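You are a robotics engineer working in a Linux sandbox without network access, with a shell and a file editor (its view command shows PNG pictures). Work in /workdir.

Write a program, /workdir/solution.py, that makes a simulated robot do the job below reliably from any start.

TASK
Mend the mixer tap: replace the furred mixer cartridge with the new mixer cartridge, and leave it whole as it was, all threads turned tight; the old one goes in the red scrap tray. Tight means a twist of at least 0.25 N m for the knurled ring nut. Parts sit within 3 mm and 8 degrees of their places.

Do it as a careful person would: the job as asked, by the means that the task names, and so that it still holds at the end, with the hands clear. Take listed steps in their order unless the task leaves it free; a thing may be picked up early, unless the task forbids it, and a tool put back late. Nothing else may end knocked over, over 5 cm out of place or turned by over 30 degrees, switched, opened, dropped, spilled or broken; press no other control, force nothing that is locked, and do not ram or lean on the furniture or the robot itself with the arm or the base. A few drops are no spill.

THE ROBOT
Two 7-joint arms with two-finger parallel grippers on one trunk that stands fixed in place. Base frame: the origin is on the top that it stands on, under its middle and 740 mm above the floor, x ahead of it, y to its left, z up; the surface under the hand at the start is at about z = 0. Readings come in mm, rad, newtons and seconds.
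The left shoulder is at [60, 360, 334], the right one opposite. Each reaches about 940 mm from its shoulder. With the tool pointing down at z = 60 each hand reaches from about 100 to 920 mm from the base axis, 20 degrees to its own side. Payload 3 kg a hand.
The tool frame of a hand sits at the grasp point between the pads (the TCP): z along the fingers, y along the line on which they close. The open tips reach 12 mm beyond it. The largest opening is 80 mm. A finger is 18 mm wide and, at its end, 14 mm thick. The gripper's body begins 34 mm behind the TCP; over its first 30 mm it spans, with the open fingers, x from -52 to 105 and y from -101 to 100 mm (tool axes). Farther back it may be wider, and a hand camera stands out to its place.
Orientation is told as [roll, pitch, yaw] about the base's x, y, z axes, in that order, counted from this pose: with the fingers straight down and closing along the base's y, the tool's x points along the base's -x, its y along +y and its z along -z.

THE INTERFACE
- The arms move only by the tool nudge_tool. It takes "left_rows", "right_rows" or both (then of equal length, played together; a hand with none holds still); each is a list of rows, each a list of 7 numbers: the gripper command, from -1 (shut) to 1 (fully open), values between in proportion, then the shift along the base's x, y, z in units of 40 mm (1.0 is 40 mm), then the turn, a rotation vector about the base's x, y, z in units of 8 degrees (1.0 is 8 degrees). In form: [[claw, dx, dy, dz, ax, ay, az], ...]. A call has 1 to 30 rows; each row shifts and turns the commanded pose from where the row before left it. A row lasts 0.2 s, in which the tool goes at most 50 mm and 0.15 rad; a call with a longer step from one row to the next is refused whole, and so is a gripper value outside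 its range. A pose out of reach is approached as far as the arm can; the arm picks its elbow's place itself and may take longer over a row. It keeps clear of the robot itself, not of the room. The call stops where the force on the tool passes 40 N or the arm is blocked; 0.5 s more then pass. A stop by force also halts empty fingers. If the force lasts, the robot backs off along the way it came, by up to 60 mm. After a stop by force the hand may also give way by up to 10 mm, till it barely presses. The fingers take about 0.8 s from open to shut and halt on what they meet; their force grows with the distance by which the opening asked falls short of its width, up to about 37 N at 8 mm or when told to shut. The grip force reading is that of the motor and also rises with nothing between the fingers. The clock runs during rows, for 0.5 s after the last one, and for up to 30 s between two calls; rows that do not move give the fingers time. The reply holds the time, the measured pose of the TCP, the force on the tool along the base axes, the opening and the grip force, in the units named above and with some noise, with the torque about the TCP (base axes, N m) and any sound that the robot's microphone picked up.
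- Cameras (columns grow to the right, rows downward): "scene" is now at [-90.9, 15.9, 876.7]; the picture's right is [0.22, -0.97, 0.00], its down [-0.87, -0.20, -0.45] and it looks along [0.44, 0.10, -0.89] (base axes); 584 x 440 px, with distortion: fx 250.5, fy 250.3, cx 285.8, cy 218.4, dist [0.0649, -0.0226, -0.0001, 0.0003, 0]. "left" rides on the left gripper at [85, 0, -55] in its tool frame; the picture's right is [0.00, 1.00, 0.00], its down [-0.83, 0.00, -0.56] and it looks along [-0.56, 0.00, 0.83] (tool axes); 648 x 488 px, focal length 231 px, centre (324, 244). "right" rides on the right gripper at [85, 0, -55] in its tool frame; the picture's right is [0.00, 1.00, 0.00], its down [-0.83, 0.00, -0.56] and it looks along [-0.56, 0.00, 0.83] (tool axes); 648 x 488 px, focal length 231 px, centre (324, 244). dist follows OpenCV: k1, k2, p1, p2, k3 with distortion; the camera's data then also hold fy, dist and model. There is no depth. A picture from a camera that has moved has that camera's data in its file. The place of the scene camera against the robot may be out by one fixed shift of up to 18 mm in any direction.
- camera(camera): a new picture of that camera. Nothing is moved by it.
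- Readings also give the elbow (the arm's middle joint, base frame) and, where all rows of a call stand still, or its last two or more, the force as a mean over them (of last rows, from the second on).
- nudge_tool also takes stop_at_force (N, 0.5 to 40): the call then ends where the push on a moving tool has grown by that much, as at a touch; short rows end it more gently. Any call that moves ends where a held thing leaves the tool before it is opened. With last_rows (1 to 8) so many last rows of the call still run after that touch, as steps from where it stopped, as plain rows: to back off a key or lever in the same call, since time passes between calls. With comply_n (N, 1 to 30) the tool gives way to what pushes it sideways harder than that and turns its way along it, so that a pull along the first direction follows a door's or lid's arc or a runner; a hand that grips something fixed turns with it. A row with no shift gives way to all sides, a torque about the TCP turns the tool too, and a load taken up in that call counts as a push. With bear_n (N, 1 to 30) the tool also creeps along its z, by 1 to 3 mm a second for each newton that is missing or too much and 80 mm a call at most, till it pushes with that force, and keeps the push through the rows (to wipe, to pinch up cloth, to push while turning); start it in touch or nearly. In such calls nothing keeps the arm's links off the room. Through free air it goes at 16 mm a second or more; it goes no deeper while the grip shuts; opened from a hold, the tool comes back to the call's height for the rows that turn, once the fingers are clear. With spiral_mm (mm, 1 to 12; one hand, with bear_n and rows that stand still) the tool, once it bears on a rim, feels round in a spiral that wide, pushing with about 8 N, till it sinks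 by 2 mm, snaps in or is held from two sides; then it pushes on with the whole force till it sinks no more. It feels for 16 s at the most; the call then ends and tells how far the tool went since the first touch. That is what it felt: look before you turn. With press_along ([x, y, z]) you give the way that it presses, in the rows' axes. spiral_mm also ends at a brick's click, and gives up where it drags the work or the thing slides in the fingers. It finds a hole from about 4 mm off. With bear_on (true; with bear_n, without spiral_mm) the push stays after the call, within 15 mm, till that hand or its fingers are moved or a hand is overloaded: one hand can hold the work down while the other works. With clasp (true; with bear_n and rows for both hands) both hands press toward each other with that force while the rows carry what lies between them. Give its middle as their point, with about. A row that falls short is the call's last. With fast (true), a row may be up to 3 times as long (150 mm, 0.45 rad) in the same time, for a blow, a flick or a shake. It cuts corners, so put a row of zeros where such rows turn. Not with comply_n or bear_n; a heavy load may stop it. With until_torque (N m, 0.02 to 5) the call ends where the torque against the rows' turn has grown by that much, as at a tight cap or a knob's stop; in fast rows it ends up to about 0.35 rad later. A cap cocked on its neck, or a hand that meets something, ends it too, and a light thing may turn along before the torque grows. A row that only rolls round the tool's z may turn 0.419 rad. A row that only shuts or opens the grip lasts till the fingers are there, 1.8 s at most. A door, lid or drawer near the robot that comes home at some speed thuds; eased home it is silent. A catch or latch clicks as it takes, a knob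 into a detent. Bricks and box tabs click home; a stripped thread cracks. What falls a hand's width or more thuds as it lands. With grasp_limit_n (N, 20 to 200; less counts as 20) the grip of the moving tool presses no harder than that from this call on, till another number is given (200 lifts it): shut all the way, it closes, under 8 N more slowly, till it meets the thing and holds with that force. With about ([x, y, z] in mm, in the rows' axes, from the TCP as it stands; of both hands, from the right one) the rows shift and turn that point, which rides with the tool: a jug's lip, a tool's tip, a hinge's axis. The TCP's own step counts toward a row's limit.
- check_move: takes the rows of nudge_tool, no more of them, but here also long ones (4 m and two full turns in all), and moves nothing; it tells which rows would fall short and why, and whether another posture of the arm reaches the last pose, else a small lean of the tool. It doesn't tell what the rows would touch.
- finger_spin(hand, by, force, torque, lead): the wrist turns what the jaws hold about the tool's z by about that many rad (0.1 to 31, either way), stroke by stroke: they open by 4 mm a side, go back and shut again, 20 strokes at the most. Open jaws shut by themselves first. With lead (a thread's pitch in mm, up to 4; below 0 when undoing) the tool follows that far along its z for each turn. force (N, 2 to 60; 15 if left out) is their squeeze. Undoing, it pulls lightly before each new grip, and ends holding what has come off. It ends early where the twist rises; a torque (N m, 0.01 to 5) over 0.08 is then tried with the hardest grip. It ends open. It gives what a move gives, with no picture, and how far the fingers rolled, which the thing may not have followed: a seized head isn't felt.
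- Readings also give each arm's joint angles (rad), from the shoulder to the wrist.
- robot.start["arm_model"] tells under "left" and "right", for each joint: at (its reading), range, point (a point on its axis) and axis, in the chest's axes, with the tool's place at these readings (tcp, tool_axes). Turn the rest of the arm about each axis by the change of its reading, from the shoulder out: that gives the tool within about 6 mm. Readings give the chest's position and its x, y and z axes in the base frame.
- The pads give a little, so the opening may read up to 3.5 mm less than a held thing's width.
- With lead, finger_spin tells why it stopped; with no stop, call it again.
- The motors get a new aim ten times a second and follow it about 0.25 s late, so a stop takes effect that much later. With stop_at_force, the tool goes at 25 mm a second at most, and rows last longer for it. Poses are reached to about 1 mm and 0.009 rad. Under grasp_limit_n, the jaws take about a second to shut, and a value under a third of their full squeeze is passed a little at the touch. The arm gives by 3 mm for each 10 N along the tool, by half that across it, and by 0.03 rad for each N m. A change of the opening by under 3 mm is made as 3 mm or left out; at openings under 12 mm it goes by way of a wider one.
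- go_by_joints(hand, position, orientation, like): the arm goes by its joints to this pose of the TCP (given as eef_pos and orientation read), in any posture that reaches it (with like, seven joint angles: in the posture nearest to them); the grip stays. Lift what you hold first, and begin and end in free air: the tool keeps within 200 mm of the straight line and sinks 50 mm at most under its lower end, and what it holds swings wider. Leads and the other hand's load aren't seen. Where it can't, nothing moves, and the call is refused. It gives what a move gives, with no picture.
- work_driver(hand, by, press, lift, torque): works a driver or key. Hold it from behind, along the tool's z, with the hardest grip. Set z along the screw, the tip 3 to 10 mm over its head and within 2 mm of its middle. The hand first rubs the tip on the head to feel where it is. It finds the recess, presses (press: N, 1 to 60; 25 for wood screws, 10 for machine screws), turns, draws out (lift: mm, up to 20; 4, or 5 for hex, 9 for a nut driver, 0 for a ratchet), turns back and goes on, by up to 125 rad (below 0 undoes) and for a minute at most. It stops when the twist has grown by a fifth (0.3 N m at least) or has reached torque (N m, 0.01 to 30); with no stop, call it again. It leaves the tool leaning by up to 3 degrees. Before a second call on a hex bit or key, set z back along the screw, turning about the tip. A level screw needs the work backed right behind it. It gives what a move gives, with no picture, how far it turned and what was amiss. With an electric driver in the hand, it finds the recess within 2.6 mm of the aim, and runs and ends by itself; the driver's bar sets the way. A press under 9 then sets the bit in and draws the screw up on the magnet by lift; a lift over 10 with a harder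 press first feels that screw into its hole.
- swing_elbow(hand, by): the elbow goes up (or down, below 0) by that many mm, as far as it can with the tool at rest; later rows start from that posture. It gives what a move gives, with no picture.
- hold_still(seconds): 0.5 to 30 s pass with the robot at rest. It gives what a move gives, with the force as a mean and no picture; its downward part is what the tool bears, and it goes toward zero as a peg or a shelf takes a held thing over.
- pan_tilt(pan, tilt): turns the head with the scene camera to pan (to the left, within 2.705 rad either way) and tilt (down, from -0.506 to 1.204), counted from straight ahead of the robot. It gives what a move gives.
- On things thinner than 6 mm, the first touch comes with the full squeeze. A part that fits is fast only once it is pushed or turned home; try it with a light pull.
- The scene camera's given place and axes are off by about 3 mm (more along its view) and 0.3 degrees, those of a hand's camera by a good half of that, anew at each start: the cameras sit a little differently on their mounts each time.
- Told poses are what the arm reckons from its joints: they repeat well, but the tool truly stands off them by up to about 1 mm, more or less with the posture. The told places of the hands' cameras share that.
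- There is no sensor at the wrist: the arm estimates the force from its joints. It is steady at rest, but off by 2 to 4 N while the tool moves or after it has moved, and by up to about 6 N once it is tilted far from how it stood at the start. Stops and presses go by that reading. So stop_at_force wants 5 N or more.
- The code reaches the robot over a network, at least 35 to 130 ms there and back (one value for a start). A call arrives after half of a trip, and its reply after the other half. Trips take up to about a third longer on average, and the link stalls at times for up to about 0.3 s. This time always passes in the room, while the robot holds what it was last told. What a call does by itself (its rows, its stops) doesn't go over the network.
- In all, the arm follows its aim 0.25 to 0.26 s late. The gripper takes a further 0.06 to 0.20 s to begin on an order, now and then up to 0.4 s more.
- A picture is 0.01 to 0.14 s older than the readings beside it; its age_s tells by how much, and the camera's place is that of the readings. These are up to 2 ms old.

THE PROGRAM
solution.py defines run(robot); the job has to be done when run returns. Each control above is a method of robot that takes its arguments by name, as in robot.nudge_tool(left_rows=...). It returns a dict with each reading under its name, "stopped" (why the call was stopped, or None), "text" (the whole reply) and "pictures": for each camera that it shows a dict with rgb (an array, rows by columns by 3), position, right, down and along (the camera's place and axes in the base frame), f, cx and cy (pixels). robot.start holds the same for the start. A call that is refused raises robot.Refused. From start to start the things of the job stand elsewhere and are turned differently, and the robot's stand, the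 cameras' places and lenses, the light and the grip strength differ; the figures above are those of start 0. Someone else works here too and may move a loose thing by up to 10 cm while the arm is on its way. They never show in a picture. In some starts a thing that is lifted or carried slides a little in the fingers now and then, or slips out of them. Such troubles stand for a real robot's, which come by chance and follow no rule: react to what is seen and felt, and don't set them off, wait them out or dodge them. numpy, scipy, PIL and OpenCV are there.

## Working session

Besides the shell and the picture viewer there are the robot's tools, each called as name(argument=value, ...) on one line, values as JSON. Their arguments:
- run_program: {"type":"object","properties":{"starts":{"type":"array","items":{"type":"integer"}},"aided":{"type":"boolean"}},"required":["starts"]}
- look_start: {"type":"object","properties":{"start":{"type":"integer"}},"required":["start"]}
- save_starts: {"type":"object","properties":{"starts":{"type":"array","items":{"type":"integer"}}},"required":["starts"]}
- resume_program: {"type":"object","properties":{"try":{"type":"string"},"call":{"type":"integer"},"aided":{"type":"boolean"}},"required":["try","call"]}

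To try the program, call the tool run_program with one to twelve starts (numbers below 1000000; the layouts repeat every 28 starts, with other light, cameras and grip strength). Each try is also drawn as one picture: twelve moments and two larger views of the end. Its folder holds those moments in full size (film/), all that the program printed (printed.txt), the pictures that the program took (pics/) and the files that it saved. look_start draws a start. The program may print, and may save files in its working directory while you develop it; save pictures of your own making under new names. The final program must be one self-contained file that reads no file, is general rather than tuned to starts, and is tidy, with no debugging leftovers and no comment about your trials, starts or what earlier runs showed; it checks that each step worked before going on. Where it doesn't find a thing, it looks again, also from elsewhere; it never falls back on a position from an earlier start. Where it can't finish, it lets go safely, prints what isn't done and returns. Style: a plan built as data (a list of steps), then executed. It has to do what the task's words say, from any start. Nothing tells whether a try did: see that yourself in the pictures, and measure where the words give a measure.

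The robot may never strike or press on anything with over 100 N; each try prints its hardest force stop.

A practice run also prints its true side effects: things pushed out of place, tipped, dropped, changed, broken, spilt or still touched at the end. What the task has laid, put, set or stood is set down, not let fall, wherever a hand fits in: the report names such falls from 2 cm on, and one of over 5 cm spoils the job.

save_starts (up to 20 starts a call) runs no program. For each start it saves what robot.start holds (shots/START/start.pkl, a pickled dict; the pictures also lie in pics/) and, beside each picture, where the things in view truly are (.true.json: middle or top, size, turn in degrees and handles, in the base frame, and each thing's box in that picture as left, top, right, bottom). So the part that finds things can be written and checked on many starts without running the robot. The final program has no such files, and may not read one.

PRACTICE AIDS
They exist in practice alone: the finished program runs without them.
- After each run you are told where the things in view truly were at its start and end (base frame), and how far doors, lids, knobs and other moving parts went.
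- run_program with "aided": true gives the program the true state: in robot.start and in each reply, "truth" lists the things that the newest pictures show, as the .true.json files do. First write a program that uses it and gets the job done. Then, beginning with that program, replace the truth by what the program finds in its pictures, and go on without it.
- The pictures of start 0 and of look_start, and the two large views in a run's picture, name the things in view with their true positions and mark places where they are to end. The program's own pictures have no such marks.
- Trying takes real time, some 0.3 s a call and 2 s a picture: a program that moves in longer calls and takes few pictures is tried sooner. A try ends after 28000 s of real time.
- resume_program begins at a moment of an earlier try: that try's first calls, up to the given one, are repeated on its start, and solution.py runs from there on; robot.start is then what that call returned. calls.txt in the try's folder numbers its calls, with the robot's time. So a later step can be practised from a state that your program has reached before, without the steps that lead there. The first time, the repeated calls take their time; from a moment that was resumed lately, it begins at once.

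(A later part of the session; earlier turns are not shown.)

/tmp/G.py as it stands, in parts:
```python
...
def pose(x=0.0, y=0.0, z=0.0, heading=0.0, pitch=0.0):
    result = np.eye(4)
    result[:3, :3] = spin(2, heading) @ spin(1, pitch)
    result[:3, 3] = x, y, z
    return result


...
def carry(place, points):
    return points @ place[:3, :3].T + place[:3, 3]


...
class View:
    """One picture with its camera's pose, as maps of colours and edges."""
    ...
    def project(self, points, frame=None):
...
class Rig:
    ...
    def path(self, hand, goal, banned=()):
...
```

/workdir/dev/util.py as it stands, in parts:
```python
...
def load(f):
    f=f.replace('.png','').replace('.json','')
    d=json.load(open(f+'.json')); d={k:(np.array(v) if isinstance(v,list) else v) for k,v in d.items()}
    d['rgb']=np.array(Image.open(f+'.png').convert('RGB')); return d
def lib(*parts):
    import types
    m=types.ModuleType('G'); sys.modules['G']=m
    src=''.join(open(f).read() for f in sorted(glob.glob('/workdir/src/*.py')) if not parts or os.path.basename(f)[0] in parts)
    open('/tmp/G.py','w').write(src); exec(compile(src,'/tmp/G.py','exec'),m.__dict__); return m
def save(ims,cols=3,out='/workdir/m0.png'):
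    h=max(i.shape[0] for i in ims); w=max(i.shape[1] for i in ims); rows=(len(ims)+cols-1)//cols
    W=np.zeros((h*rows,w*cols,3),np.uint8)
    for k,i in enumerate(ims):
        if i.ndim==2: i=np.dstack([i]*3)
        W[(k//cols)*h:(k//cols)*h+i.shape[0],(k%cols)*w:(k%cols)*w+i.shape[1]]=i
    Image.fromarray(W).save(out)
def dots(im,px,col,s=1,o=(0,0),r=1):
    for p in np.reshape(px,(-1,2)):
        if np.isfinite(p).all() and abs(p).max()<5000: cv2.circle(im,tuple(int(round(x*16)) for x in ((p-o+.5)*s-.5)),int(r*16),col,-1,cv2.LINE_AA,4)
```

```bash
cd /workdir && cat src/d_bench.py
```

```text
# ---------------------------------------------------------------------- keeping track of things

CELL = 10.0
CELLS = np.stack(np.meshgrid(np.arange(-500, 900, CELL), np.arange(-750, 750, CELL), 0,
                             indexing='ij'), -1)[:, :, 0]
WHITE_SHELL = np.array([(60.0, y, z) for y in (-360, 360) for z in range(120, 321, 40)])
LOOKOUTS = [('right', pose(620, -150, 480)), ('left', pose(620, 150, 480)),
            ('right', pose(380, -100, 480, np.pi)), ('left', pose(380, 100, 480, np.pi)),
            ('right', pose(250, -100, 520, -0.5)), ('left', pose(250, 100, 520, 0.5))]
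LEAST_LIKENESS, LEAST_FIT = 0.66, 0.35
MOUNT_PLAY = (2, 2, 2, 0.004, 0.004, 0.004)


class Bench(Rig):
    """The rig with its cameras: where things are, and which parts are on the tap."""

    def __init__(self, robot):
        super().__init__(robot)
        self.mounts = {camera: np.eye(4) for camera in ('scene', *HANDS)}
        self.mounted = []
        self.table_top = self.bare = None

    def look(self, camera):
        picture = self.robot.camera(camera=camera)['pictures'][camera]
        return View(picture, self.mounts[camera], WHITE_SHELL if camera == 'scene' else None)

    def overview(self):
        """A picture from the head with both arms out of the way."""
        for hand in HANDS + HANDS:
            self.rest(hand)
        self.call('pan_tilt', pan=0.0, tilt=1.204)
        return self.look('scene')

    def lookouts(self):
        """Pictures from the hands, one place high over the table after the other."""
        for hand, place in LOOKOUTS:
            options = [(hand, grasp(0, side * DEG), -abs(side) / 2) for side in (0, -30, 30)]
            try:
                self.approach(self.stances(place, options, 20), place)
            except Failure:
                continue
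            yield self.look(hand)

    def map_table(self, view):
        """Note the table top's outline and how far its bare part reaches round each cell."""
        arms = [block(centre, (0, 0, 0), 0.85 * radius) for hand in HANDS
                for centres, radii in [arm_balls(hand, self.joints(hand))]
                for centre, radius in zip(centres[0], radii)]
        bare = (view.has('table', CELLS) > 0.5) & view.in_sight(CELLS, arms)
        bare = cv2.morphologyEx(bare.astype(np.uint8), cv2.MORPH_CLOSE, np.ones((2, 2)))
        bare = cv2.morphologyEx(bare, cv2.MORPH_OPEN, np.ones((5, 5)))
        patches = cv2.connectedComponents(bare)[1]
        bare &= np.isin(patches, patches[np.linalg.norm(CELLS, axis=-1) < 650])
        if not bare.any():
            raise Failure('the table is not to be seen')
        outline = cv2.convexHull(cv2.findNonZero(bare))
        self.table_top = cv2.dilate(cv2.fillConvexPoly(np.zeros_like(bare), outline, 1), np.ones((9, 9)))
        self.bare = cv2.distanceTransform(bare, cv2.DIST_L2, 5) * CELL

    @staticmethod
    def cells(table, points):
        index = np.rint((points[:, :2] - CELLS[0, 0, :2]) / CELL).astype(int)
        return table[tuple(np.clip(index, 0, np.array(table.shape) - 1).T)]

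    def spot(self, name, view):
        """Look for a thing all over the table; tell whether it was found."""
        thing = THINGS[name]
        place, score = search([view], thing, pose(200, 0, 4 * isinstance(thing, Part)), 640,
                              0 if isinstance(thing, Part) else thing.period / 2,
                              allowed=lambda points: self.cells(self.table_top, points) > 0)
        if score > LEAST_LIKENESS:
            self.put_at(name, place)
        return score > LEAST_LIKENESS

    def put_at(self, name, place):
        """Note a thing's pose; the tap takes its parts along."""
        if name == 'tap':
            for part in self.mounted:
                self.at[part] = place @ np.linalg.inv(self.at['tap']) @ self.at[part]
        self.at[name] = place

    def sight(self, name, views, extent=130):
        """Measure a thing anew from a hand's pictures; tell how far it was from where it should be."""
        thing, believed = THINGS[name], self.at[name]
        part = isinstance(thing, Part)
        starts = [believed]
        if extent:
            sweep = np.pi / 4 if name == 'tap' else thing.period / 2
            place, score = search(views, thing, believed, extent, sweep, edges=part)
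            starts.append(place)
        if thing.edges is None:
            quality = score - LEAST_LIKENESS + LEAST_FIT
        else:
            freedom = (5, 5, 1.5 * part, 0, 0, 0.15 * (thing.period > 0))
            fits = [fit_edges(views, thing.edges, start, freedom, (7, 4, 2, 1.5), thing.colour)
                    for start in starts]
            place, _, quality = fits[int(fits[-1][2] > fits[0][2] + 0.03) * -1]
        if quality < LEAST_FIT:
            raise Lost(name)
        self.put_at(name, place)
        return apart(place, believed) + 60 * abs(wrap(heading_of(place) - heading_of(believed)))

    def sight_held(self, view):
        """Measure how the held part sits in the fingers."""
        part, tool = THINGS[self.held], self.tool(self.holder)
        believed = tool @ self.in_hand
        turn = 0.1 * (part.period > 0)
        place, _, quality = fit_edges([view], part.edges, believed, (2, 2, 2, 0, 0, turn))
        if quality > LEAST_FIT:
            self.in_hand = np.linalg.inv(tool) @ place

    def sight_stem(self, view):
        """Measure how the cartridge's stem is turned in the tap."""
        name = self.mounted[0]
        place, _, quality = fit_edges([view], np.concatenate(STEM_EDGES), self.at[name],
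                                      (1, 1, 1, 0, 0, 0.08), (3, 2, 1.5))
        if quality > LEAST_FIT:
            self.at[name] = self.at[name] @ pose(
                heading=heading_of(place) - heading_of(self.at[name]))

    def look_round(self, hand, limit=56 * DEG):
        """Pictures with the hand turned about the upright as far as it goes, either way."""
        start = self.tool(hand)
        ends = self.sweep(hand, self.joints(hand), limit, (), self.joints(OTHER[hand]))[0]
        views = []
        for angle in (*ends, 0):
            target = pose(heading=angle) @ start
            target[:3, 3] = start[:3, 3]
            self.move(hand, target)
            views.append(self.look(hand))
        return views

    def find_lug(self, views):
        """Turn the new cartridge's pose, known but for quarter turns, so that its lug is in front."""
        places = [self.at['new cartridge'] @ pose(heading=k * np.pi / 2) for k in range(4)]
        signs = []
        for place in places:
            eyes = [carry(np.linalg.inv(place), view.frame[:3, 3]) - LUG_ROOT[0] for view in views]
            seen = [view.has('no blue', carry(place, LUG_ROOT)).mean() for view, eye in zip(views, eyes)
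                    if eye[0] > 0.15 * np.linalg.norm(eye)]
            signs.append(np.mean(seen) if seen else 0.5)
        second, first = np.sort(signs)[-2:]
        if first < 0.5 or first - second < 0.25:
            raise Failure('the lug of the new cartridge is not to be seen')
        self.at['new cartridge'] = places[np.argmax(signs)]
```

```bash
cd /workdir && cat src/e_job.py; cat dev/z_debug.py; cat dev/lg.sh dev/util.py
```

```text
# ------------------------------------------------------------------------------- handling

HOVER = 215.0  # the tool's height over the tap
RISE = 130.0  # how far the tool goes straight up from the table
STACK = ('old cartridge', 'nut', 'shroud', 'ring', 'lever')
PITCH, THREAD_LENGTH = 1.5, 4.8
TURNING_HEIGHT = 122.5  # the fingers have the nut and the palm is clear of the stem
TIGHT = 0.42  # N m


def grasps(part, hands=HANDS, leans=(0,)):
    """The ways to take a part, as options for a stance."""
    return [(hand, grasp(part.grip_height + abs(lean) / 15, side * DEG, lean * DEG), -abs(lean))
            for hand in hands for side in part.sides for lean in leans]


def turns_of(hold, period):
    """The same hold on a thing that is turned by all multiples of a period."""
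    return [pose(heading=angle) @ hold for angle in np.arange(0, 2 * np.pi - 0.01, period)]


class Fitter(Bench):
    """Taking parts and putting them down or on."""

    def __init__(self, robot):
        super().__init__(robot)
        self.hand = None  # the hand that works on the tap

    def tap_and_parts(self):
        return ('tap', *self.mounted)

    def seat(self, name):
        """Where a part belongs on the tap: those with a square hole follow the stem."""
        place = self.at['tap'] @ pose(z=THINGS[name].seat)
        if name in ('ring', 'lever'):
            place[:3, :3] = spin(2, heading_of(self.at[self.mounted[0]]))
        return place

    def tap_stances(self, place, options):
        rise = HOVER - (place @ options[0][1])[2, 3]
        return self.stances(place, options, rise, self.tap_and_parts())

    def hover(self, name, place, stances):
        """Get over a thing and measure it, again if it has been moved; both are given as functions."""
        for _ in range(4):
            stance = self.approach(stances(), place())
            view = self.look(stance.hand)
            if self.held:
                self.sight_held(view)
            if self.sight(name, [view]) < 20:
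                return stance, view
        raise Failure(f'the {name} does not stay in place')

    def line_up(self, hand, name, target, clear):
        """Bring the tool exactly over a target, given as a function, after a last look at a thing."""
        self.move(hand, raised(target(), max(clear, self.tool(hand)[2, 3] - target()[2, 3])))
        if self.feel(hand, target()[2, 3] + clear, 9) > 3:
            raise Failure(f'something is in the way over the {name}')
        view = self.look(hand)
        if self.held:
            self.sight_held(view)
        if self.sight(name, [view], 0) > 6:
            raise Failure(f'the {name} has been moved')
        self.move(hand, raised(target(), clear), 0.25)

    def rise(self, hand, height):
        self.move(hand, raised(self.tool(hand), max(0, height - self.tool(hand)[2, 3])), 4)

    def take(self, name, stance):
        """Come down on a part, grip it and draw it straight up."""
        hand, part, on_tap = stance.hand, THINGS[name], name in self.mounted
        self.opening[hand] = min(80, part.width + 24)
        self.line_up(hand, 'tap' if on_tap else name, lambda: self.at[name] @ stance.hold,
                     part.top - part.grip_height + 20)
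        if self.feel(hand, (self.at[name] @ stance.hold)[2, 3], 9) > 2.5:
            raise Failure(f'the fingers do not get down beside the {name}')
        self.shut_on(hand, name)
        self.hold(hand, name)
        top = self.tool(hand)[2, 3] + stance.rise
        if self.step(hand, (0, 0, 40 if on_tap else 15), 4):
            raise Failure(f'the {name} does not come away')
        self.rise(hand, top)

    def shut_on(self, hand, name):
        self.grip(hand, 0)
        if abs(self.width(hand) - THINGS[name].width) > 2.5:
            raise Failure(f'the fingers have missed the {name}')

    def hold(self, hand, name):
        self.held, self.holder = name, hand
        self.in_hand = np.linalg.inv(self.tool(hand)) @ self.at.pop(name)
        self.in_hand[1, 3] = 0
        if name in self.mounted:
            self.mounted.remove(name)

    def let_go(self, place):
        name, self.held = self.held, None
        self.at[name] = place
        self.grip(self.holder, THINGS[name].width + 24)

    def pick_up(self, name, options):
        opening = min(80, THINGS[name].width + 24)
        stance, _ = self.hover(name, lambda: self.at[name],
                               lambda: self.stances(self.at[name], options, RISE, [name], opening))
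        self.take(name, stance)

    def carrying(self, period):
        """The present hold on the held part, with the part turned by all multiples of a period."""
        holds = turns_of(np.linalg.inv(self.in_hand), period)
        return [(self.holder, hold, 5.0 * (k == 0)) for k, hold in enumerate(holds)]

    def set_down(self, place):
        """Lower the held part, with the hand over its place, till it stands; let go and rise."""
        hand, top = self.holder, self.tool(self.holder)[2, 3]
        target = place @ np.linalg.inv(self.in_hand)
        self.move(hand, raised(target, 45))
        if abs(self.feel(hand, target[2, 3] - 7) - 7) > 5:
            raise Failure(f'the {self.held} does not come to stand where it should')
        self.let_go(place)
        self.rise(hand, top)

    def free_spots(self, also=lambda place: True):
        """Places on the bare table for the held part, best first, each with its stances."""
        part, points = THINGS[self.held], CELLS[::2, ::2].reshape(-1, 3)
        scrap = placed(self.at['scrap tray'], [column(20, 85)])
        gap = block_gap(self.blocks() + scrap, points[:, None] + (0, 0, 15), np.zeros(1))
        room = np.minimum(self.cells(self.bare, points), gap)
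        cost = np.linalg.norm(points - self.at['tap'][:3, 3], axis=1) / 10 - np.minimum(room, 85)
        balls, tried, found = np.array(part.balls), np.zeros(len(points), bool), []
        for k in np.argsort(cost):
            if len(found) == 6:
                break
            if tried[k] or room[k] < 48:
                continue
            tried |= np.linalg.norm(points - points[k], axis=1) < 35
            place = pose(*points[k])
            options = [option for option in self.carrying(30 * DEG) if (
                self.cells(self.bare, carry(place @ option[1] @ self.in_hand, balls[:, :3]))
                > balls[:, 3] + 15).all()]
            for stance in self.stances(place, options, RISE, (), min(80, part.width + 24), 2):
                if also(place @ stance.hold @ self.in_hand):
                    found.append((cost[k] - stance.merit, place, stance))
                    break
        return [item[1:] for item in sorted(found, key=lambda item: item[0])]

    def park(self, also=lambda place: True):
        """Stand the held part on a bare spot of the table."""
        for place, stance in self.free_spots(also):
            place = place @ stance.hold @ self.in_hand
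            self.approach([stance], pose(*place[:3, 3]))
            view = self.look(self.holder)
            self.sight_held(view)
            around = carry(place, np.concatenate([circle(r, 0, 24) for r in (10, 25, 40)]))
            seen = view.in_sight(around, placed(self.tool(self.holder), [
                block(ball[:3], (0, 0, 0), ball[3]) for ball in self.load(self.holder)]))
            if (view.has('no table', around[seen]) > 0.5).sum() < 12:
                return self.set_down(place)
        raise Failure(f'there is no room on the table for the {self.held}')

    def press(self, hand, force):
        """Push down till the force is reached, giving way to what pushes sideways."""
        for _ in range(25):
            felt = self.force(hand)
            if felt[2] >= force:
                return
            self.step(hand, (*np.clip(0.1 * felt[:2], -0.8, 0.8), -np.clip((force - felt[2]) / 5, 0.6, 1.5)))

    def height_held(self):
        return (self.tool(self.holder) @ self.in_hand)[2, 3]

    def put_on(self, name):
        """Bring the held part over the tap, lower it on and push it home; tell where it then is."""
        part, hand = THINGS[name], self.holder
        period = {'new cartridge': 2 * np.pi}.get(name, part.period or 20 * DEG)
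        home = part.seat + THREAD_LENGTH * (name == 'nut')
        stance, view = self.hover('tap', lambda: self.seat(name),
                                  lambda: self.tap_stances(self.seat(name), self.carrying(period)))
        if name in ('ring', 'lever'):
            self.sight_stem(view)
        turn = round(heading_of(stance.hold @ self.in_hand) / period) * period

        def target():
            return self.seat(name) @ pose(heading=turn) @ np.linalg.inv(self.in_hand)

        self.line_up(hand, 'tap', target, part.mouth - part.seat + 5)
        bottom = target()[2, 3] + home - part.seat - 3
        self.feel(hand, bottom)
        self.press(hand, part.push)
        if self.height_held() > home + 3.5:
            raise Failure(f'the {name} does not go on')
        return self.seat(name) @ pose(z=home - part.seat, heading=turn)


# ----------------------------------------------------------------------------------- steps

class Job(Fitter):
    """The steps of the plan. Each starts from what is already done, so it can be tried again."""

    def survey(self):
        if not self.at:
            up = self.rows('left', (0, 0, 200), 25)
            self.call('nudge_tool', left_rows=up, right_rows=up)
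        view = self.overview()
        self.map_table(view)
        missing = [name for name in ('tap', 'scrap tray', 'new cartridge', 'leaflet')
                   if not self.spot(name, view)]
        for view in self.lookouts() if missing else ():
            missing = [name for name in missing if not self.spot(name, view)]
            if not missing:
                break
        for name in set(missing) - {'leaflet'}:
            raise Lost(name)
        self.mounted = list(STACK)
        self.at.update({name: self.at['tap'] @ pose(z=THINGS[name].seat) for name in STACK})

    def measure_tap(self):
        """Choose the hand for the tap, and gauge its camera on the tap's plate."""
        rough, lever = self.at['tap'], THINGS['lever']
        stance, view = self.hover('tap', lambda: self.at['tap'], lambda: self.tap_stances(
            self.at['tap'], [(hand, grasp(TURNING_HEIGHT, side * DEG), 0)
                             for hand in HANDS for side in range(0, 360, 20)]))
        hand = stance.hand
        views = self.look_round(hand)
        # The plate is square; only the lever tells where the tap stands on it.
        places = [self.at['tap'] @ pose(10, heading=k * np.pi / 2) @ pose(-10) for k in range(4)]
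        fits = [fit_edges(views, lever.edges, raised(place, lever.seat), (2, 2, 2, 0, 0.05, 0.1))[2]
                for place in places]
        self.put_at('tap', places[np.argmax(fits)])
        self.move(hand, raised(self.tool(hand), 70))
        views += self.look_round(hand)
        place, correction, quality = fit_edges(
            views, THINGS['tap'].edges, self.at['tap'], (5, 5, 0, 0, 0, 0.1), (7, 4, 2, 1.5), 'green',
            MOUNT_PLAY)
        if quality < LEAST_FIT or max(fits) < LEAST_FIT:
            raise Failure('the tap could not be measured')
        self.put_at('tap', place)
        self.hand, self.mounts[hand] = hand, self.mounts[hand] @ correction

    def take_off(self, name):
        options = grasps(THINGS[name], [self.hand])
        stance, view = self.hover('tap', lambda: self.at[name],
                                  lambda: self.tap_stances(self.at[name], options))
        self.take(name, stance)

    def lay_aside(self, name):
        if name in self.mounted:
            self.unscrew() if name == 'nut' else self.take_off(name)
        if self.held:
            self.park()

    def scrap(self, name):
        if name in self.mounted:
            self.take_off(name)
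        elif not self.held:
            self.pick_up(name, grasps(THINGS[name]))

        def middle():
            return pose(*self.at['scrap tray'][:2, 3], 4)

        stance, _ = self.hover('scrap tray', middle, lambda: self.stances(
            middle(), self.carrying(30 * DEG), RISE - 20, ['scrap tray'], 40))
        self.set_down(middle() @ stance.hold @ self.in_hand)

    def fetch_cartridge(self, name):
        """Take the new cartridge with a hold that lets the tap's hand put it in lug first."""
        part, leans = THINGS[name], (0, -15, 15, -30, 30)
        while True:
            stance, _ = self.hover(name, lambda: self.at[name], lambda: self.stances(
                self.at[name], grasps(part, HANDS, leans), RISE - 30, [name], 40))
            views = self.look_round(stance.hand, 40 * DEG)
            self.sight(name, views, 0)
            self.find_lug(views)
            fitting = [(stance.hand, stance.hold, stance.merit) for stance in self.stances(
                self.seat(name), grasps(part, [self.hand], leans), HOVER - 142, self.tap_and_parts(), 40, 20)]

            def fits(place):
                return self.stances(place, fitting, RISE, [name], 40, 1)

            if fits(self.at[name]):
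                return self.pick_up(name, fitting)
            self.pick_up(name, grasps(part, HANDS, leans))
            self.park(fits)

    def install(self, name):
        part = THINGS[name]
        if not self.held and name == 'new cartridge':
            self.fetch_cartridge(name)
        elif not self.held:
            options = [(hand, hold, stance.merit / 2) for hand, hold, _ in grasps(part, [self.hand])
                       for stance in self.tap_stances(self.seat(name), [
                           (hand, turned, 0) for turned in turns_of(hold, part.period or np.pi / 2)])[:1]]
            self.pick_up(name, options)
        place = self.put_on(name)
        self.let_go(place)
        self.mounted.append(name)
        self.rise(self.hand, HOVER - 25)
        self.sight('tap', [view := self.look(self.hand)], 0)
        seen, _, quality = fit_edges([view], part.edges, self.at[name], (1, 1, 5, 0, 0, 0.1))
        self.rise(self.hand, HOVER)

    def strokes(self, direction):
        """Get the open fingers round the nut, at the start of a stroke; tell how long strokes may be."""
        hand, nut = self.hand, THINGS['nut']
        options = [(hand, grasp(TURNING_HEIGHT, side * DEG), 0) for side in range(0, 360, 15)]

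        def stances():
            found = self.tap_stances(self.at['tap'], options)
            for stance in found:
                ends, passed = self.sweep(hand, stance.line[0], 64 * DEG, self.tap_and_parts())
                stance.merit += (ends[1] - ends[0]) / DEG
                stance.line = np.vstack([passed, stance.line])
            return sorted(found, key=lambda stance: -stance.merit)

        stance, _ = self.hover('tap', lambda: self.at['tap'], stances)
        self.opening[hand] = nut.width + 18
        self.line_up(hand, 'tap', lambda: self.at['tap'] @ stance.hold, 22)
        if self.feel(hand, TURNING_HEIGHT, 9) > 2.5:
            raise Failure('the fingers do not get down beside the nut')
        planned = self.joints(hand)
        ends = self.sweep(hand, planned, 64 * DEG, self.tap_and_parts(), self.joints(OTHER[hand]))[0]
        if ends[1] - ends[0] < 30 * DEG:
            raise Failure('there is no room to turn the nut')
        for _ in range(4):
            self.move(hand, self.at['tap'] @ pose(heading=ends[direction < 0]) @ stance.hold, 0.3)
            self.shut_on(hand, 'nut')
            yield ends[1] - ends[0]
            self.grip(hand, nut.width + 18)
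        self.move(hand, self.at['tap'] @ stance.hold)
        self.rise(hand, HOVER)

    def turn_nut(self, angle, **options):
        return self.step(self.hand, (0, 0, PITCH * angle / (2 * np.pi), 0, 0, angle), **options)

    def unscrew(self):
        hand, turned = self.hand, 0.0
        while turned < 12 * np.pi:
            for stroke in self.strokes(1):
                if self.turn_nut(stroke):
                    raise Failure('the nut does not turn')
                turned += stroke
                height = min(self.at['nut'][2, 3] + PITCH * stroke / (2 * np.pi),
                             THINGS['nut'].seat + THREAD_LENGTH)
                self.at['nut'] = self.at['tap'] @ pose(z=height)
                if height > THINGS['nut'].seat + THREAD_LENGTH - 1:
                    in_hand = np.linalg.inv(self.tool(hand)) @ self.at['nut']
                    if self.feel(hand, self.tool(hand)[2, 3] + 10, 8) < 3:
                        self.at['nut'] = self.tool(hand) @ in_hand
                        self.hold(hand, 'nut')
                        self.step(hand, (0, 0, 35), 4)
                        return self.rise(hand, HOVER)
        raise Failure('the nut does not come off')

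    def tighten(self):
        hand, turned = self.hand, 0.0
        while turned < 10 * np.pi:
            for stroke in self.strokes(-1):
                self.call('hold_still', seconds=0.5)
                slack, start = self.twist(hand), self.tool(hand)
                if self.turn_nut(16 * DEG - stroke, until_torque=0.3):
                    for _ in range(13):
                        if self.twist(hand) - slack > TIGHT:
                            break
                        self.turn_nut(-1.2 * DEG)
                    loaded = self.twist(hand)
                    self.grip(hand, THINGS['nut'].width + 18)
                    if loaded - self.twist(hand) > TIGHT - 0.08:
                        self.at['nut'] = self.seat('nut')
                        self.put_at('new cartridge', self.seat('new cartridge') @ pose(heading=-4 * DEG))
                        return self.rise(hand, HOVER)
                turned -= difference(start, self.tool(hand))[5]
        raise Failure('the nut does not get tight')

    def withdraw(self):
        for hand in HANDS:
            self.rest(hand)


PLAN = [
    ('find the things on the table', Job.survey),
    ('measure the tap', Job.measure_tap),
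    ('take the lever off', Job.lay_aside, 'lever'),
    ('take the stop ring off', Job.lay_aside, 'ring'),
    ('take the shroud off', Job.lay_aside, 'shroud'),
    ('unscrew the ring nut', Job.lay_aside, 'nut'),
    ('put the furred cartridge in the scrap tray', Job.scrap, 'old cartridge'),
    ('put the new cartridge in', Job.install, 'new cartridge'),
    ('put the ring nut on', Job.install, 'nut'),
    ('tighten the ring nut', Job.tighten),
    ('put the shroud on', Job.install, 'shroud'),
    ('put the stop ring on', Job.install, 'ring'),
    ('put the lever on', Job.install, 'lever'),
    ('take the hands away', Job.withdraw),
]


def run(robot):
    job = Job(robot)
    for number, (words, action, *arguments) in enumerate(PLAN):
        try:
            action(job, *arguments)
        except Failure as trouble:
            print(f'Could not {words}: {trouble}.')
            job.overview()
            return


# ======================================================================== development logging
import time as _time, pickle as _pickle, traceback as _tb, sys as _sys
np.set_printoptions(precision=2, suppress=True, linewidth=220)
_log = open('log.txt', 'w')
_S = {'truth': {}, 'n': 0, 'job': None}
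_NAMES = {'mixer tap': ('tap', 27.5), 'tap lever': ('lever', 28), 'chrome shroud': ('shroud', 0), 'stop ring': ('ring', 0), 'knurled ring nut': ('nut', 0),
          'new mixer cartridge': ('new cartridge', 1.5), 'furred mixer cartridge': ('old cartridge', 1.5), 'red scrap tray': ('scrap tray', 0), 'leaflet': ('leaflet', 0), 'grey spares tray': ('grey tray', 0)}
def _L(*a): print(*a, file=_log, flush=True)
def _P(p): return f'[{p[0,3]:.1f} {p[1,3]:.1f} {p[2,3]:.1f} h{heading_of(p)/DEG:.1f} t{tilt_of(p)/DEG:.1f}]'
def _vs(name, p):
    t = _S['truth'].get(name)
    if t is None: return ''
    per = THINGS[name].period
    return f'ERR {name}: {p[0,3]-t[0]:.1f} {p[1,3]-t[1]:.1f} {p[2,3]-t[2]:.1f} {wrap(heading_of(p)-t[3], per)/DEG if per else 0:.1f} tilt {t[4]}'
class _Robot:
    def __init__(s, r): s.r = r; s.start = r.start; s.Refused = r.Refused
    def __getattr__(s, name):
        def f(**k):
            _S['n'] += 1
            try: r = getattr(s.r, name)(**k)
            except s.r.Refused as e:
                _L(f'#{_S["n"]} {name} REFUSED {e}'); raise
            if name == 'camera':
                _S['truth'] = {}
                for t in r.get('truth', []):
                    if t['name'] in _NAMES:
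                        n, off = _NAMES[t['name']]; a = (t['yaw'] - 90) * DEG; c = t.get('centre') or t['top']
                        z = t['foot_top_z'][0] if 'foot_top_z' in t else 0
                        if n == 'lever' and t.get('tilt', 0) < 6: z = c[2] - 18 + 0.5 * t.get('tilt', 0)
                        _S['truth'][n] = (c[0] - off * np.cos(a), c[1] - off * np.sin(a), z, a, t.get('tilt', 0))
                _L(f'#{_S["n"]} PIC {k["camera"]}', ' '.join(f'{n[:5]}({t[0]:.0f},{t[1]:.0f},{t[2]:.0f},h{t[3]/DEG:.0f},t{t[4]})' for n, t in _S['truth'].items()))
                j = _S['job']
                _S.setdefault('pics', []).append(dict(n=_S['n'], cam=k['camera'], truth=r.get('truth'), at=dict(j.at), held=j.held, in_hand=None if j.in_hand is None else j.in_hand.copy(), mounted=list(j.mounted),
                    mount=j.mounts[k['camera']], tool=j.tool(k['camera']) if k['camera'] != 'scene' else None))
                _pickle.dump(_S['pics'], open('pics.pkl', 'wb'))
                return r
            h = k.get('hand') or ('left' if 'left_rows' in k else 'right' if 'right_rows' in k else _S['job'].hand or 'right')
            what = ''
            if h + '_rows' in k:
                R = np.array(k[h + '_rows']); what = f'g{(R[-1,0]+1)*40:.0f} d{R[:,1:4].sum(0)*40} r{R[:,4:].sum(0)*8} n{len(R)} ' + ' '.join(f'{a}={b}' for a, b in k.items() if 'rows' not in a)
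            heard = [l for l in r['text'].split('\n') if l.startswith('heard')]
            _L(f'#{_S["n"]} {name[:5]} {h[0]} {what} -> t{r["t"]} p{np.array(r[h+"_eef_pos"])} o{np.array(r[h+"_orientation"])/DEG} F{np.array(r[h+"_contact_force"])} M{r[h+"_moment"][2]} w{r[h+"_grip_width"]}',
               f'q{np.array(r[h+"_joint angles"])}' if name == 'go_by_joints' else '', *heard, ('STOP ' + r['stopped'][:260]) if r['stopped'] else '')
            return r
        return f
def _wrap(cls, name, after=None, before=True):
    old = getattr(cls, name)
    def new(self, *a, **k):
        if before: _L(f'>> {name}', *[x for x in a if isinstance(x, str)])
        t = _time.process_time(); r = old(self, *a, **k)
        if after: _L('   ', name, after(self, r, *a), f'{_time.process_time()-t:.1f}s')
        return r
    setattr(cls, name, new)
_fit, _search = fit_edges, search
def fit_edges(views, edges, place, *a, **k):
    r = _fit(views, edges, place, *a, **k); _L(f'      fit {_P(place)} -> {_P(r[0])} q{r[2]:.2f}', difference(np.eye(4), r[1]) * (1, 1, 1, 57, 57, 57) if not np.allclose(r[1], np.eye(4)) else ''); return r
def search(*a, **k):
    r = _search(*a, **k); _L(f'      search {_P(r[0])} s{r[1]:.2f}'); return r
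_wrap(Bench, 'sight', lambda s, r, n, *a: f'{_P(s.at[n])} moved {r:.1f} {_vs(n, s.at[n])}', False)
_wrap(Bench, 'sight_held', lambda s, r, *a: f'in hand {s.in_hand[:3,3]} {_vs(s.held, s.tool(s.holder) @ s.in_hand)}', False)
_wrap(Bench, 'sight_stem', lambda s, r, *a: 'STEM ' + _vs(s.mounted[0], s.at[s.mounted[0]]), False)
_wrap(Rig, 'approach', lambda s, r, *a: f'{r.hand} side {heading_of(r.hold @ FINGERS_DOWN)/DEG:.0f} lean {tilt_of(r.hold)/DEG:.0f} merit {r.merit:.0f} at {_P(a[1])}', False)
for _n in ('take', 'set_down', 'park', 'put_on', 'pick_up'): _wrap(Fitter, _n)
def _step(words, action):
    def f(job, *a):
        _S['job'] = job; _L('=====', words)
        try: return action(job, *a)
        except Exception as e:
            _L('FAILED', repr(e), *_tb.format_tb(e.__traceback__)[-4:]); raise
    return f
PLAN[:] = [(w, _step(w, a), *r) for w, a, *r in PLAN]
_run = run
def run(robot): _run(_Robot(robot))
#!/bin/sh
# usage: lg.sh file from-pattern nlines
grep -v "PIC\|      fit\|      search" $1 | sed 's/r\[[ 0.-]*\]//; s/stopped in row \([0-9]*\) ([a-z]* hand): the force on the tool changed.*/row\1/' | sed -n "/$2/,\$p" | head -${3:-60} | tr -s ' ' | cut -c1-${4:-200}
import sys,json,glob,pickle,os
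import numpy as np, cv2
from PIL import Image
def load(f):
    f=f.replace('.png','').replace('.json','')
    d=json.load(open(f+'.json')); d={k:(np.array(v) if isinstance(v,list) else v) for k,v in d.items()}
    d['rgb']=np.array(Image.open(f+'.png').convert('RGB')); return d
def lib(*parts):
    import types
    m=types.ModuleType('G'); sys.modules['G']=m
    src=''.join(open(f).read() for f in sorted(glob.glob('/workdir/src/*.py')) if not parts or os.path.basename(f)[0] in parts)
    open('/tmp/G.py','w').write(src); exec(compile(src,'/tmp/G.py','exec'),m.__dict__); return m
def save(ims,cols=3,out='/workdir/m0.png'):
    h=max(i.shape[0] for i in ims); w=max(i.shape[1] for i in ims); rows=(len(ims)+cols-1)//cols
    W=np.zeros((h*rows,w*cols,3),np.uint8)
    for k,i in enumerate(ims):
        if i.ndim==2: i=np.dstack([i]*3)
        W[(k//cols)*h:(k//cols)*h+i.shape[0],(k%cols)*w:(k%cols)*w+i.shape[1]]=i
    Image.fromarray(W).save(out)
def dots(im,px,col,s=1,o=(0,0),r=1):
    for p in np.reshape(px,(-1,2)):
        if np.isfinite(p).all() and abs(p).max()<5000: cv2.circle(im,tuple(int(round(x*16)) for x in ((p-o+.5)*s-.5)),int(r*16),col,-1,cv2.LINE_AA,4)
```

```bash
cd /workdir && ls runs runs/022_start0 && dev/lg.sh runs/022_start0/log.txt "put the new" 30 220; tail -12 runs/022_start9/log.txt | cut -c1-250; cat dev/mock.py dev/mont.py dev/truth.py
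```

```text
runs:
002_start1
004_start9
005_start9
006_start9
007_start9
008_start9
009_start9
010_start9
011_start9
012_start9
013_start9
014_start9
015_start9
016_start9
017_start9
018_start0
018_start1
018_start2
018_start3
019_start0
019_start1
019_start2
019_start3
019_start4
019_start5
019_start6
019_start7
019_start8
019_start9
020_start10
020_start11
020_start12
020_start13
020_start14
020_start15
020_start16
020_start17
020_start18
021_start19
021_start20
021_start21
021_start22
021_start23
021_start24
021_start25
021_start26
021_start27
022_start0
022_start9

runs/022_start0:
calls.txt
film
film.png
log.txt
pics
pics.pkl
printed.txt
solution.py
===== put the new cartridge in
#211 go_by l -> t379.0 p[-382.5 613.8 703.4] o[ 0. -0.29 103.99] F[ 1.5 -0.2 0.4] M0.06 w80.0 q[-2.56 0.24 -0.1 0.72 0.03 2.18 -0.82] 
#212 go_by r -> t382.8 p[333.8 309.7 272. ] o[ -5.33 -0.92 140.2 ] F[-0.3 0.1 -0.4] M-0.09 w33.6 q[ 0.79 0.61 0.51 1.46 -0.34 1.07 -1.08] 
#213 go_by r -> t384.6 p[216.7 398.9 171.8] o[ 0.23 -15.07 -179.91] F[ 0.5 -0.1 0.8] M-0.08 w33.6 q[ 0.88 1.22 0.97 0.88 -0.64 1.38 -1.61] 
 approach right side 0 lean 15 merit -17 at [217.5 398.8 4.0 h0.0 t0.0] 0.4s
 sight [211.3 413.3 3.4 h0.9 t0.0] moved 16.8 ERR new cartridge: -0.2 -0.7 -0.6 -0.1 tilt 0 0.7s
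#215 nudge r g34 d[0. 0. 0.] r[ -0. 0. -40.] n5 -> t387.2 p[217.9 398.6 172.6] o[ 0.11 -14.78 139.8 ] F[ 0. 0.2 -1.7] M-0.08 w33.6 
#217 nudge r g34 d[-1.2 0.3 -0.8] r[-0.03 0.32 48.32] n7 -> t389.3 p[215.6 398.6 171.2] o[ 0.34 -15.58 -171.72] F[ 0.1 -0.1 -1. ] M-0.02 w33.6 
#219 nudge r g34 d[1.1 0.3 0.6] r[ 0.15 -0.51 -8.22] n2 -> t390.4 p[217.2 399.2 172.2] o[ 0. -14.78 180.02] F[ 2.2 1.4 -0.3] M-0.04 w33.6 
 sight [211.3 413.4 3.7 h0.8 t0.0] moved 0.1 ERR new cartridge: -0.2 -0.7 -0.3 -0.2 tilt 0 0.2s
FAILED Failure('the lug of the new cartridge is not to be seen') File "solution.py", line 1579, in f
 try: return action(job, *a)
 ~~~~~~^^^^^^^^^
 File "solution.py", line 1393, in install
 self.fetch_cartridge(name)
 ~~~~~~~~~~~~~~~~~~~~^^^^^^
 File "solution.py", line 1378, in fetch_cartridge
 self.find_lug(views)
 ~~~~~~~~~~~~~^^^^^^^
 File "solution.py", line 1103, in find_lug
 raise Failure('the lug of the new cartridge is not to be seen')

#221 go_by_joints REFUSED it found no way there; nothing moved
#222 go_by_joints REFUSED it found no way there; nothing moved
#223 go_by l -> t392.5 p[-346.5 653.8 684.7] o[-6.76 -4.58 81.47] F[ 1.8 0.8 -0.2] M-0.11 w80.0 q[-2.54 0.19 -0.05 0.85 0.16 2.18 -1.09] 
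#224 go_by_joints REFUSED it found no way there; nothing moved
#225 go_by l -> t393.7 p[-306.3 672.1 636. ] o[-19.48 1.89 67.78] F[-2.4 0.4 -0.7] M0.01 w80.0 q[-2.35 0.24 -0.16 0.9 0.12 2.35 -1.26] 
#226 go_by_joints REFUSED it found no way there; nothing moved
#227 go_by l -> t395.0 p[-219.4 705.8 652.9] o[-28.88 -4.3 60.1 ] F[-2. 0.6 -0.2] M0.02 w80.0 q[-2.29 0.23 -0.12 0.88 0.32 2.5 -1.17] 
#228 go_by_joints REFUSED it found no way there; nothing moved
   File "solution.py", line 1562, in new
    t = _time.process_time(); r = old(self, *a, **k)
                                  ~~~^^^^^^^^^^^^^^^
   File "solution.py", line 957, in approach
    raise Failure('no arm can get there')

#205 go_by r  -> t378.1 p[403.7 -19.3 314.7] o[-0.23  0.29 53.92] F[ 0.3 -0.2 -0.3] M-0.14 w9.6 q[ 0.72 -0.17  0.06  2.31  0.01  1.   -0.16] 
#206 go_by r  -> t380.3 p[ 486.9 -440.   568.8] o[ 0.    0.11 12.78] F[ 0.6  0.5 -1.1] M-0.23 w9.6 q[-0.18 -0.34  0.    1.82 -0.    1.66 -0.41] 
#207 go_by r  -> t382.1 p[ 377.1 -630.2  643.4] o[  0.     0.   -10.43] F[ 0.  -0.1 -0.3] M-0.13 w9.6 q[-0.68 -0.3  -0.02  1.58 -0.01  1.86 -0.52] 
#208 go_by r  -> t384.7 p[ -50.9 -664.8  779.4] o[ -0.11   0.11 -64.17] F[ 0.1 -0.4  0.3] M-0.06 w9.6 q[-1.81 -0.2  -0.07  1.   -0.02  2.34 -0.78] 
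#209 pan_t r  -> t385.8 p[ -50.6 -664.8  779.5] o[ -0.11   0.11 -64.11] F[ 0.1 -0.2  0.3] M-0.07 w9.6  
#210 PIC scene tap(228,63,0,h-199,t0) new c(260,291,4,h-169,t0) ring(640,-190,0,h-150,t0) lever(440,-230,0,h1,t0) nut(661,-290,0,h-226,t0) shrou(541,-330,0,h-210,t0) old c(-50,-664,713,h26,t0) scrap(268,-136,0,h-184,t0)
import pickle, numpy as np
class Mock:
    class Refused(Exception): pass
    def __init__(s,G,start):
        s.G=G; s.start=pickle.load(open(f'/workdir/shots/{start}/start.pkl','rb'))
        s.q={h:np.array(s.start[h+'_joint angles']) for h in G.HANDS}; s.w={h:80. for h in G.HANDS}; s.n=0; s.log=[]
    def read(s):
        G=s.G; r={'t':s.n,'stopped':None,'text':''}; s.n+=1
        for h in G.HANDS:
            T=G.tool_pose(h,s.q[h])
            r[h+'_eef_pos']=T[:3,3]; r[h+'_orientation']=G.Rotation.from_matrix(T[:3,:3]@G.ZERO_ORIENTATION).as_euler('xyz')
            r[h+'_joint angles']=s.q[h].copy(); r[h+'_grip_width']=s.w[h]; r[h+'_contact_force']=np.zeros(3); r[h+'_moment']=np.zeros(3)
        return r
    def nudge_tool(s,**k):
        for h in s.G.HANDS:
            R=k.get(h+'_rows')
            if R is None: continue
            R=np.array(R); d=R[:,1:].sum(0)*([40]*3+[8*np.pi/180]*3)
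            s.q[h]=s.G.follow(h,s.q[h],d)[-1]; s.w[h]=(R[-1,0]+1)*40
        return s.read()
    def go_by_joints(s,hand,position,orientation,like):
        s.log.append((hand,s.q[hand].copy(),np.array(like))); s.q[hand]=np.array(like); return s.read()
    def pan_tilt(s,**k): return s.read()
    def camera(s,**k): return {}
import sys
from PIL import Image
def mont(files,out,cols=3,rot=True,crop=None,scale=1):
    ims=[Image.open(f).convert('RGB') for f in files]
    if crop: ims=[i.crop(crop) for i in ims]
    if rot: ims=[i.rotate(180) for i in ims]
    if scale!=1: ims=[i.resize((int(i.width*scale),int(i.height*scale)),Image.LANCZOS) for i in ims]
    w,h=ims[0].size; rows=(len(ims)+cols-1)//cols
    W=Image.new('RGB',(w*cols,h*rows))
    for k,i in enumerate(ims): W.paste(i,((k%cols)*w,(k//cols)*h))
    W.save(out)
if __name__=='__main__':
    import argparse
    a=argparse.ArgumentParser(); a.add_argument('f',nargs='+'); a.add_argument('-c',type=int,default=3); a.add_argument('-s',type=float,default=1); a.add_argument('-k',default=None); a.add_argument('-n',action='store_true'); a.add_argument('-o',default='/workdir/m0.png')
    a=a.parse_args()
    mont(a.f,a.o,a.c,not a.n,eval(a.k) if a.k else None,a.s)
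import numpy as np, json, pickle, glob
NAMES={'mixer tap':('tap',27.5),'tap lever':('lever',28),'chrome shroud':('shroud',0),'stop ring':('ring',0),'knurled ring nut':('nut',0),
 'new mixer cartridge':('new cartridge',1.5),'furred mixer cartridge':('old cartridge',1.5),'red scrap tray':('scrap tray',0),'leaflet':('leaflet',0),'grey spares tray':('grey tray',0)}
def poses(things):
    out={}
    for t in things:
        if t['name'] in NAMES:
            n,off=NAMES[t['name']]; a=np.radians(t['yaw']-90); c=t.get('centre') or t['top']
            z=t['foot_top_z'][0] if 'foot_top_z' in t else 0
            if n=='lever' and t.get('tilt',0)<6: z=c[2]-18
            out[n]=np.array([c[0]-off*np.cos(a),c[1]-off*np.sin(a),z,a,t.get('tilt',0)])
    return out
def start_truth(s):
    s%=28; T=[]
    for c in ('scene','left','right'): T+=json.load(open(f'/workdir/shots/{s}/pics/000_{c}.true.json'))['things']
    T+=pickle.load(open(f'/workdir/data/scene{s}.pkl','rb'))['truth']
    return poses(T)
```

View /workdir/start0/pics/000_scene.png

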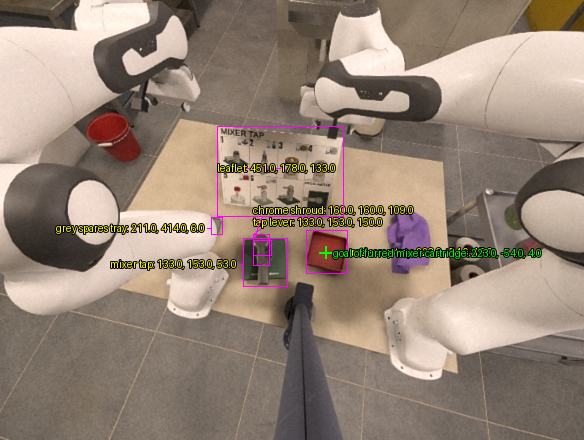

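```bash
cd /workdir && ls runs/022_start0/pics | tail -12; python3 - <<'E'
import sys; sys.path.insert(0,'dev')
from util import *
import pickle
G=lib()
P=pickle.load(open('runs/022_start0/pics.pkl','rb'))
fs=sorted(glob.glob('runs/022_start0/pics/*.png'))
print(len(P),len(fs),fs[-6:],[ (p['n'],p['cam']) for p in P[-6:]])
ims=[]
for f,p in zip(fs[-4:],P[-4:]):
    d=load(f); v=G.View(d,p['mount'])
    pl=P[-1]['at']['new cartridge']
    c=v.project(G.carry(pl,np.array([[0,0,35.]])))[0].astype(int)
    o=c-60; im=cv2.resize(d['rgb'][o[1]:o[1]+120,o[0]:o[0]+120],None,fx=4,fy=4,interpolation=cv2.INTER_CUBIC)
    for k,col in enumerate([(255,0,0),(0,255,0),(255,255,0),(255,0,255)]):
        dots(im,v.project(G.carry(pl@G.pose(heading=k*np.pi/2),G.LUG_ROOT)),col,4,o,1)
    ims.append(np.ascontiguousarray(im[::-1,::-1]))
save(ims,4)
E
```

```text
241_right.json
241_right.png
251_right.json
251_right.png
253_right.json
253_right.png
255_right.json
255_right.png
257_right.json
257_right.png
277_scene.json
277_scene.png
32 35 ['runs/022_start0/pics/241_right.png', 'runs/022_start0/pics/251_right.png', 'runs/022_start0/pics/253_right.png', 'runs/022_start0/pics/255_right.png', 'runs/022_start0/pics/257_right.png', 'runs/022_start0/pics/277_scene.png'] [(205, 'right'), (214, 'right'), (216, 'right'), (218, 'right'), (220, 'right'), (239, 'scene')]
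```

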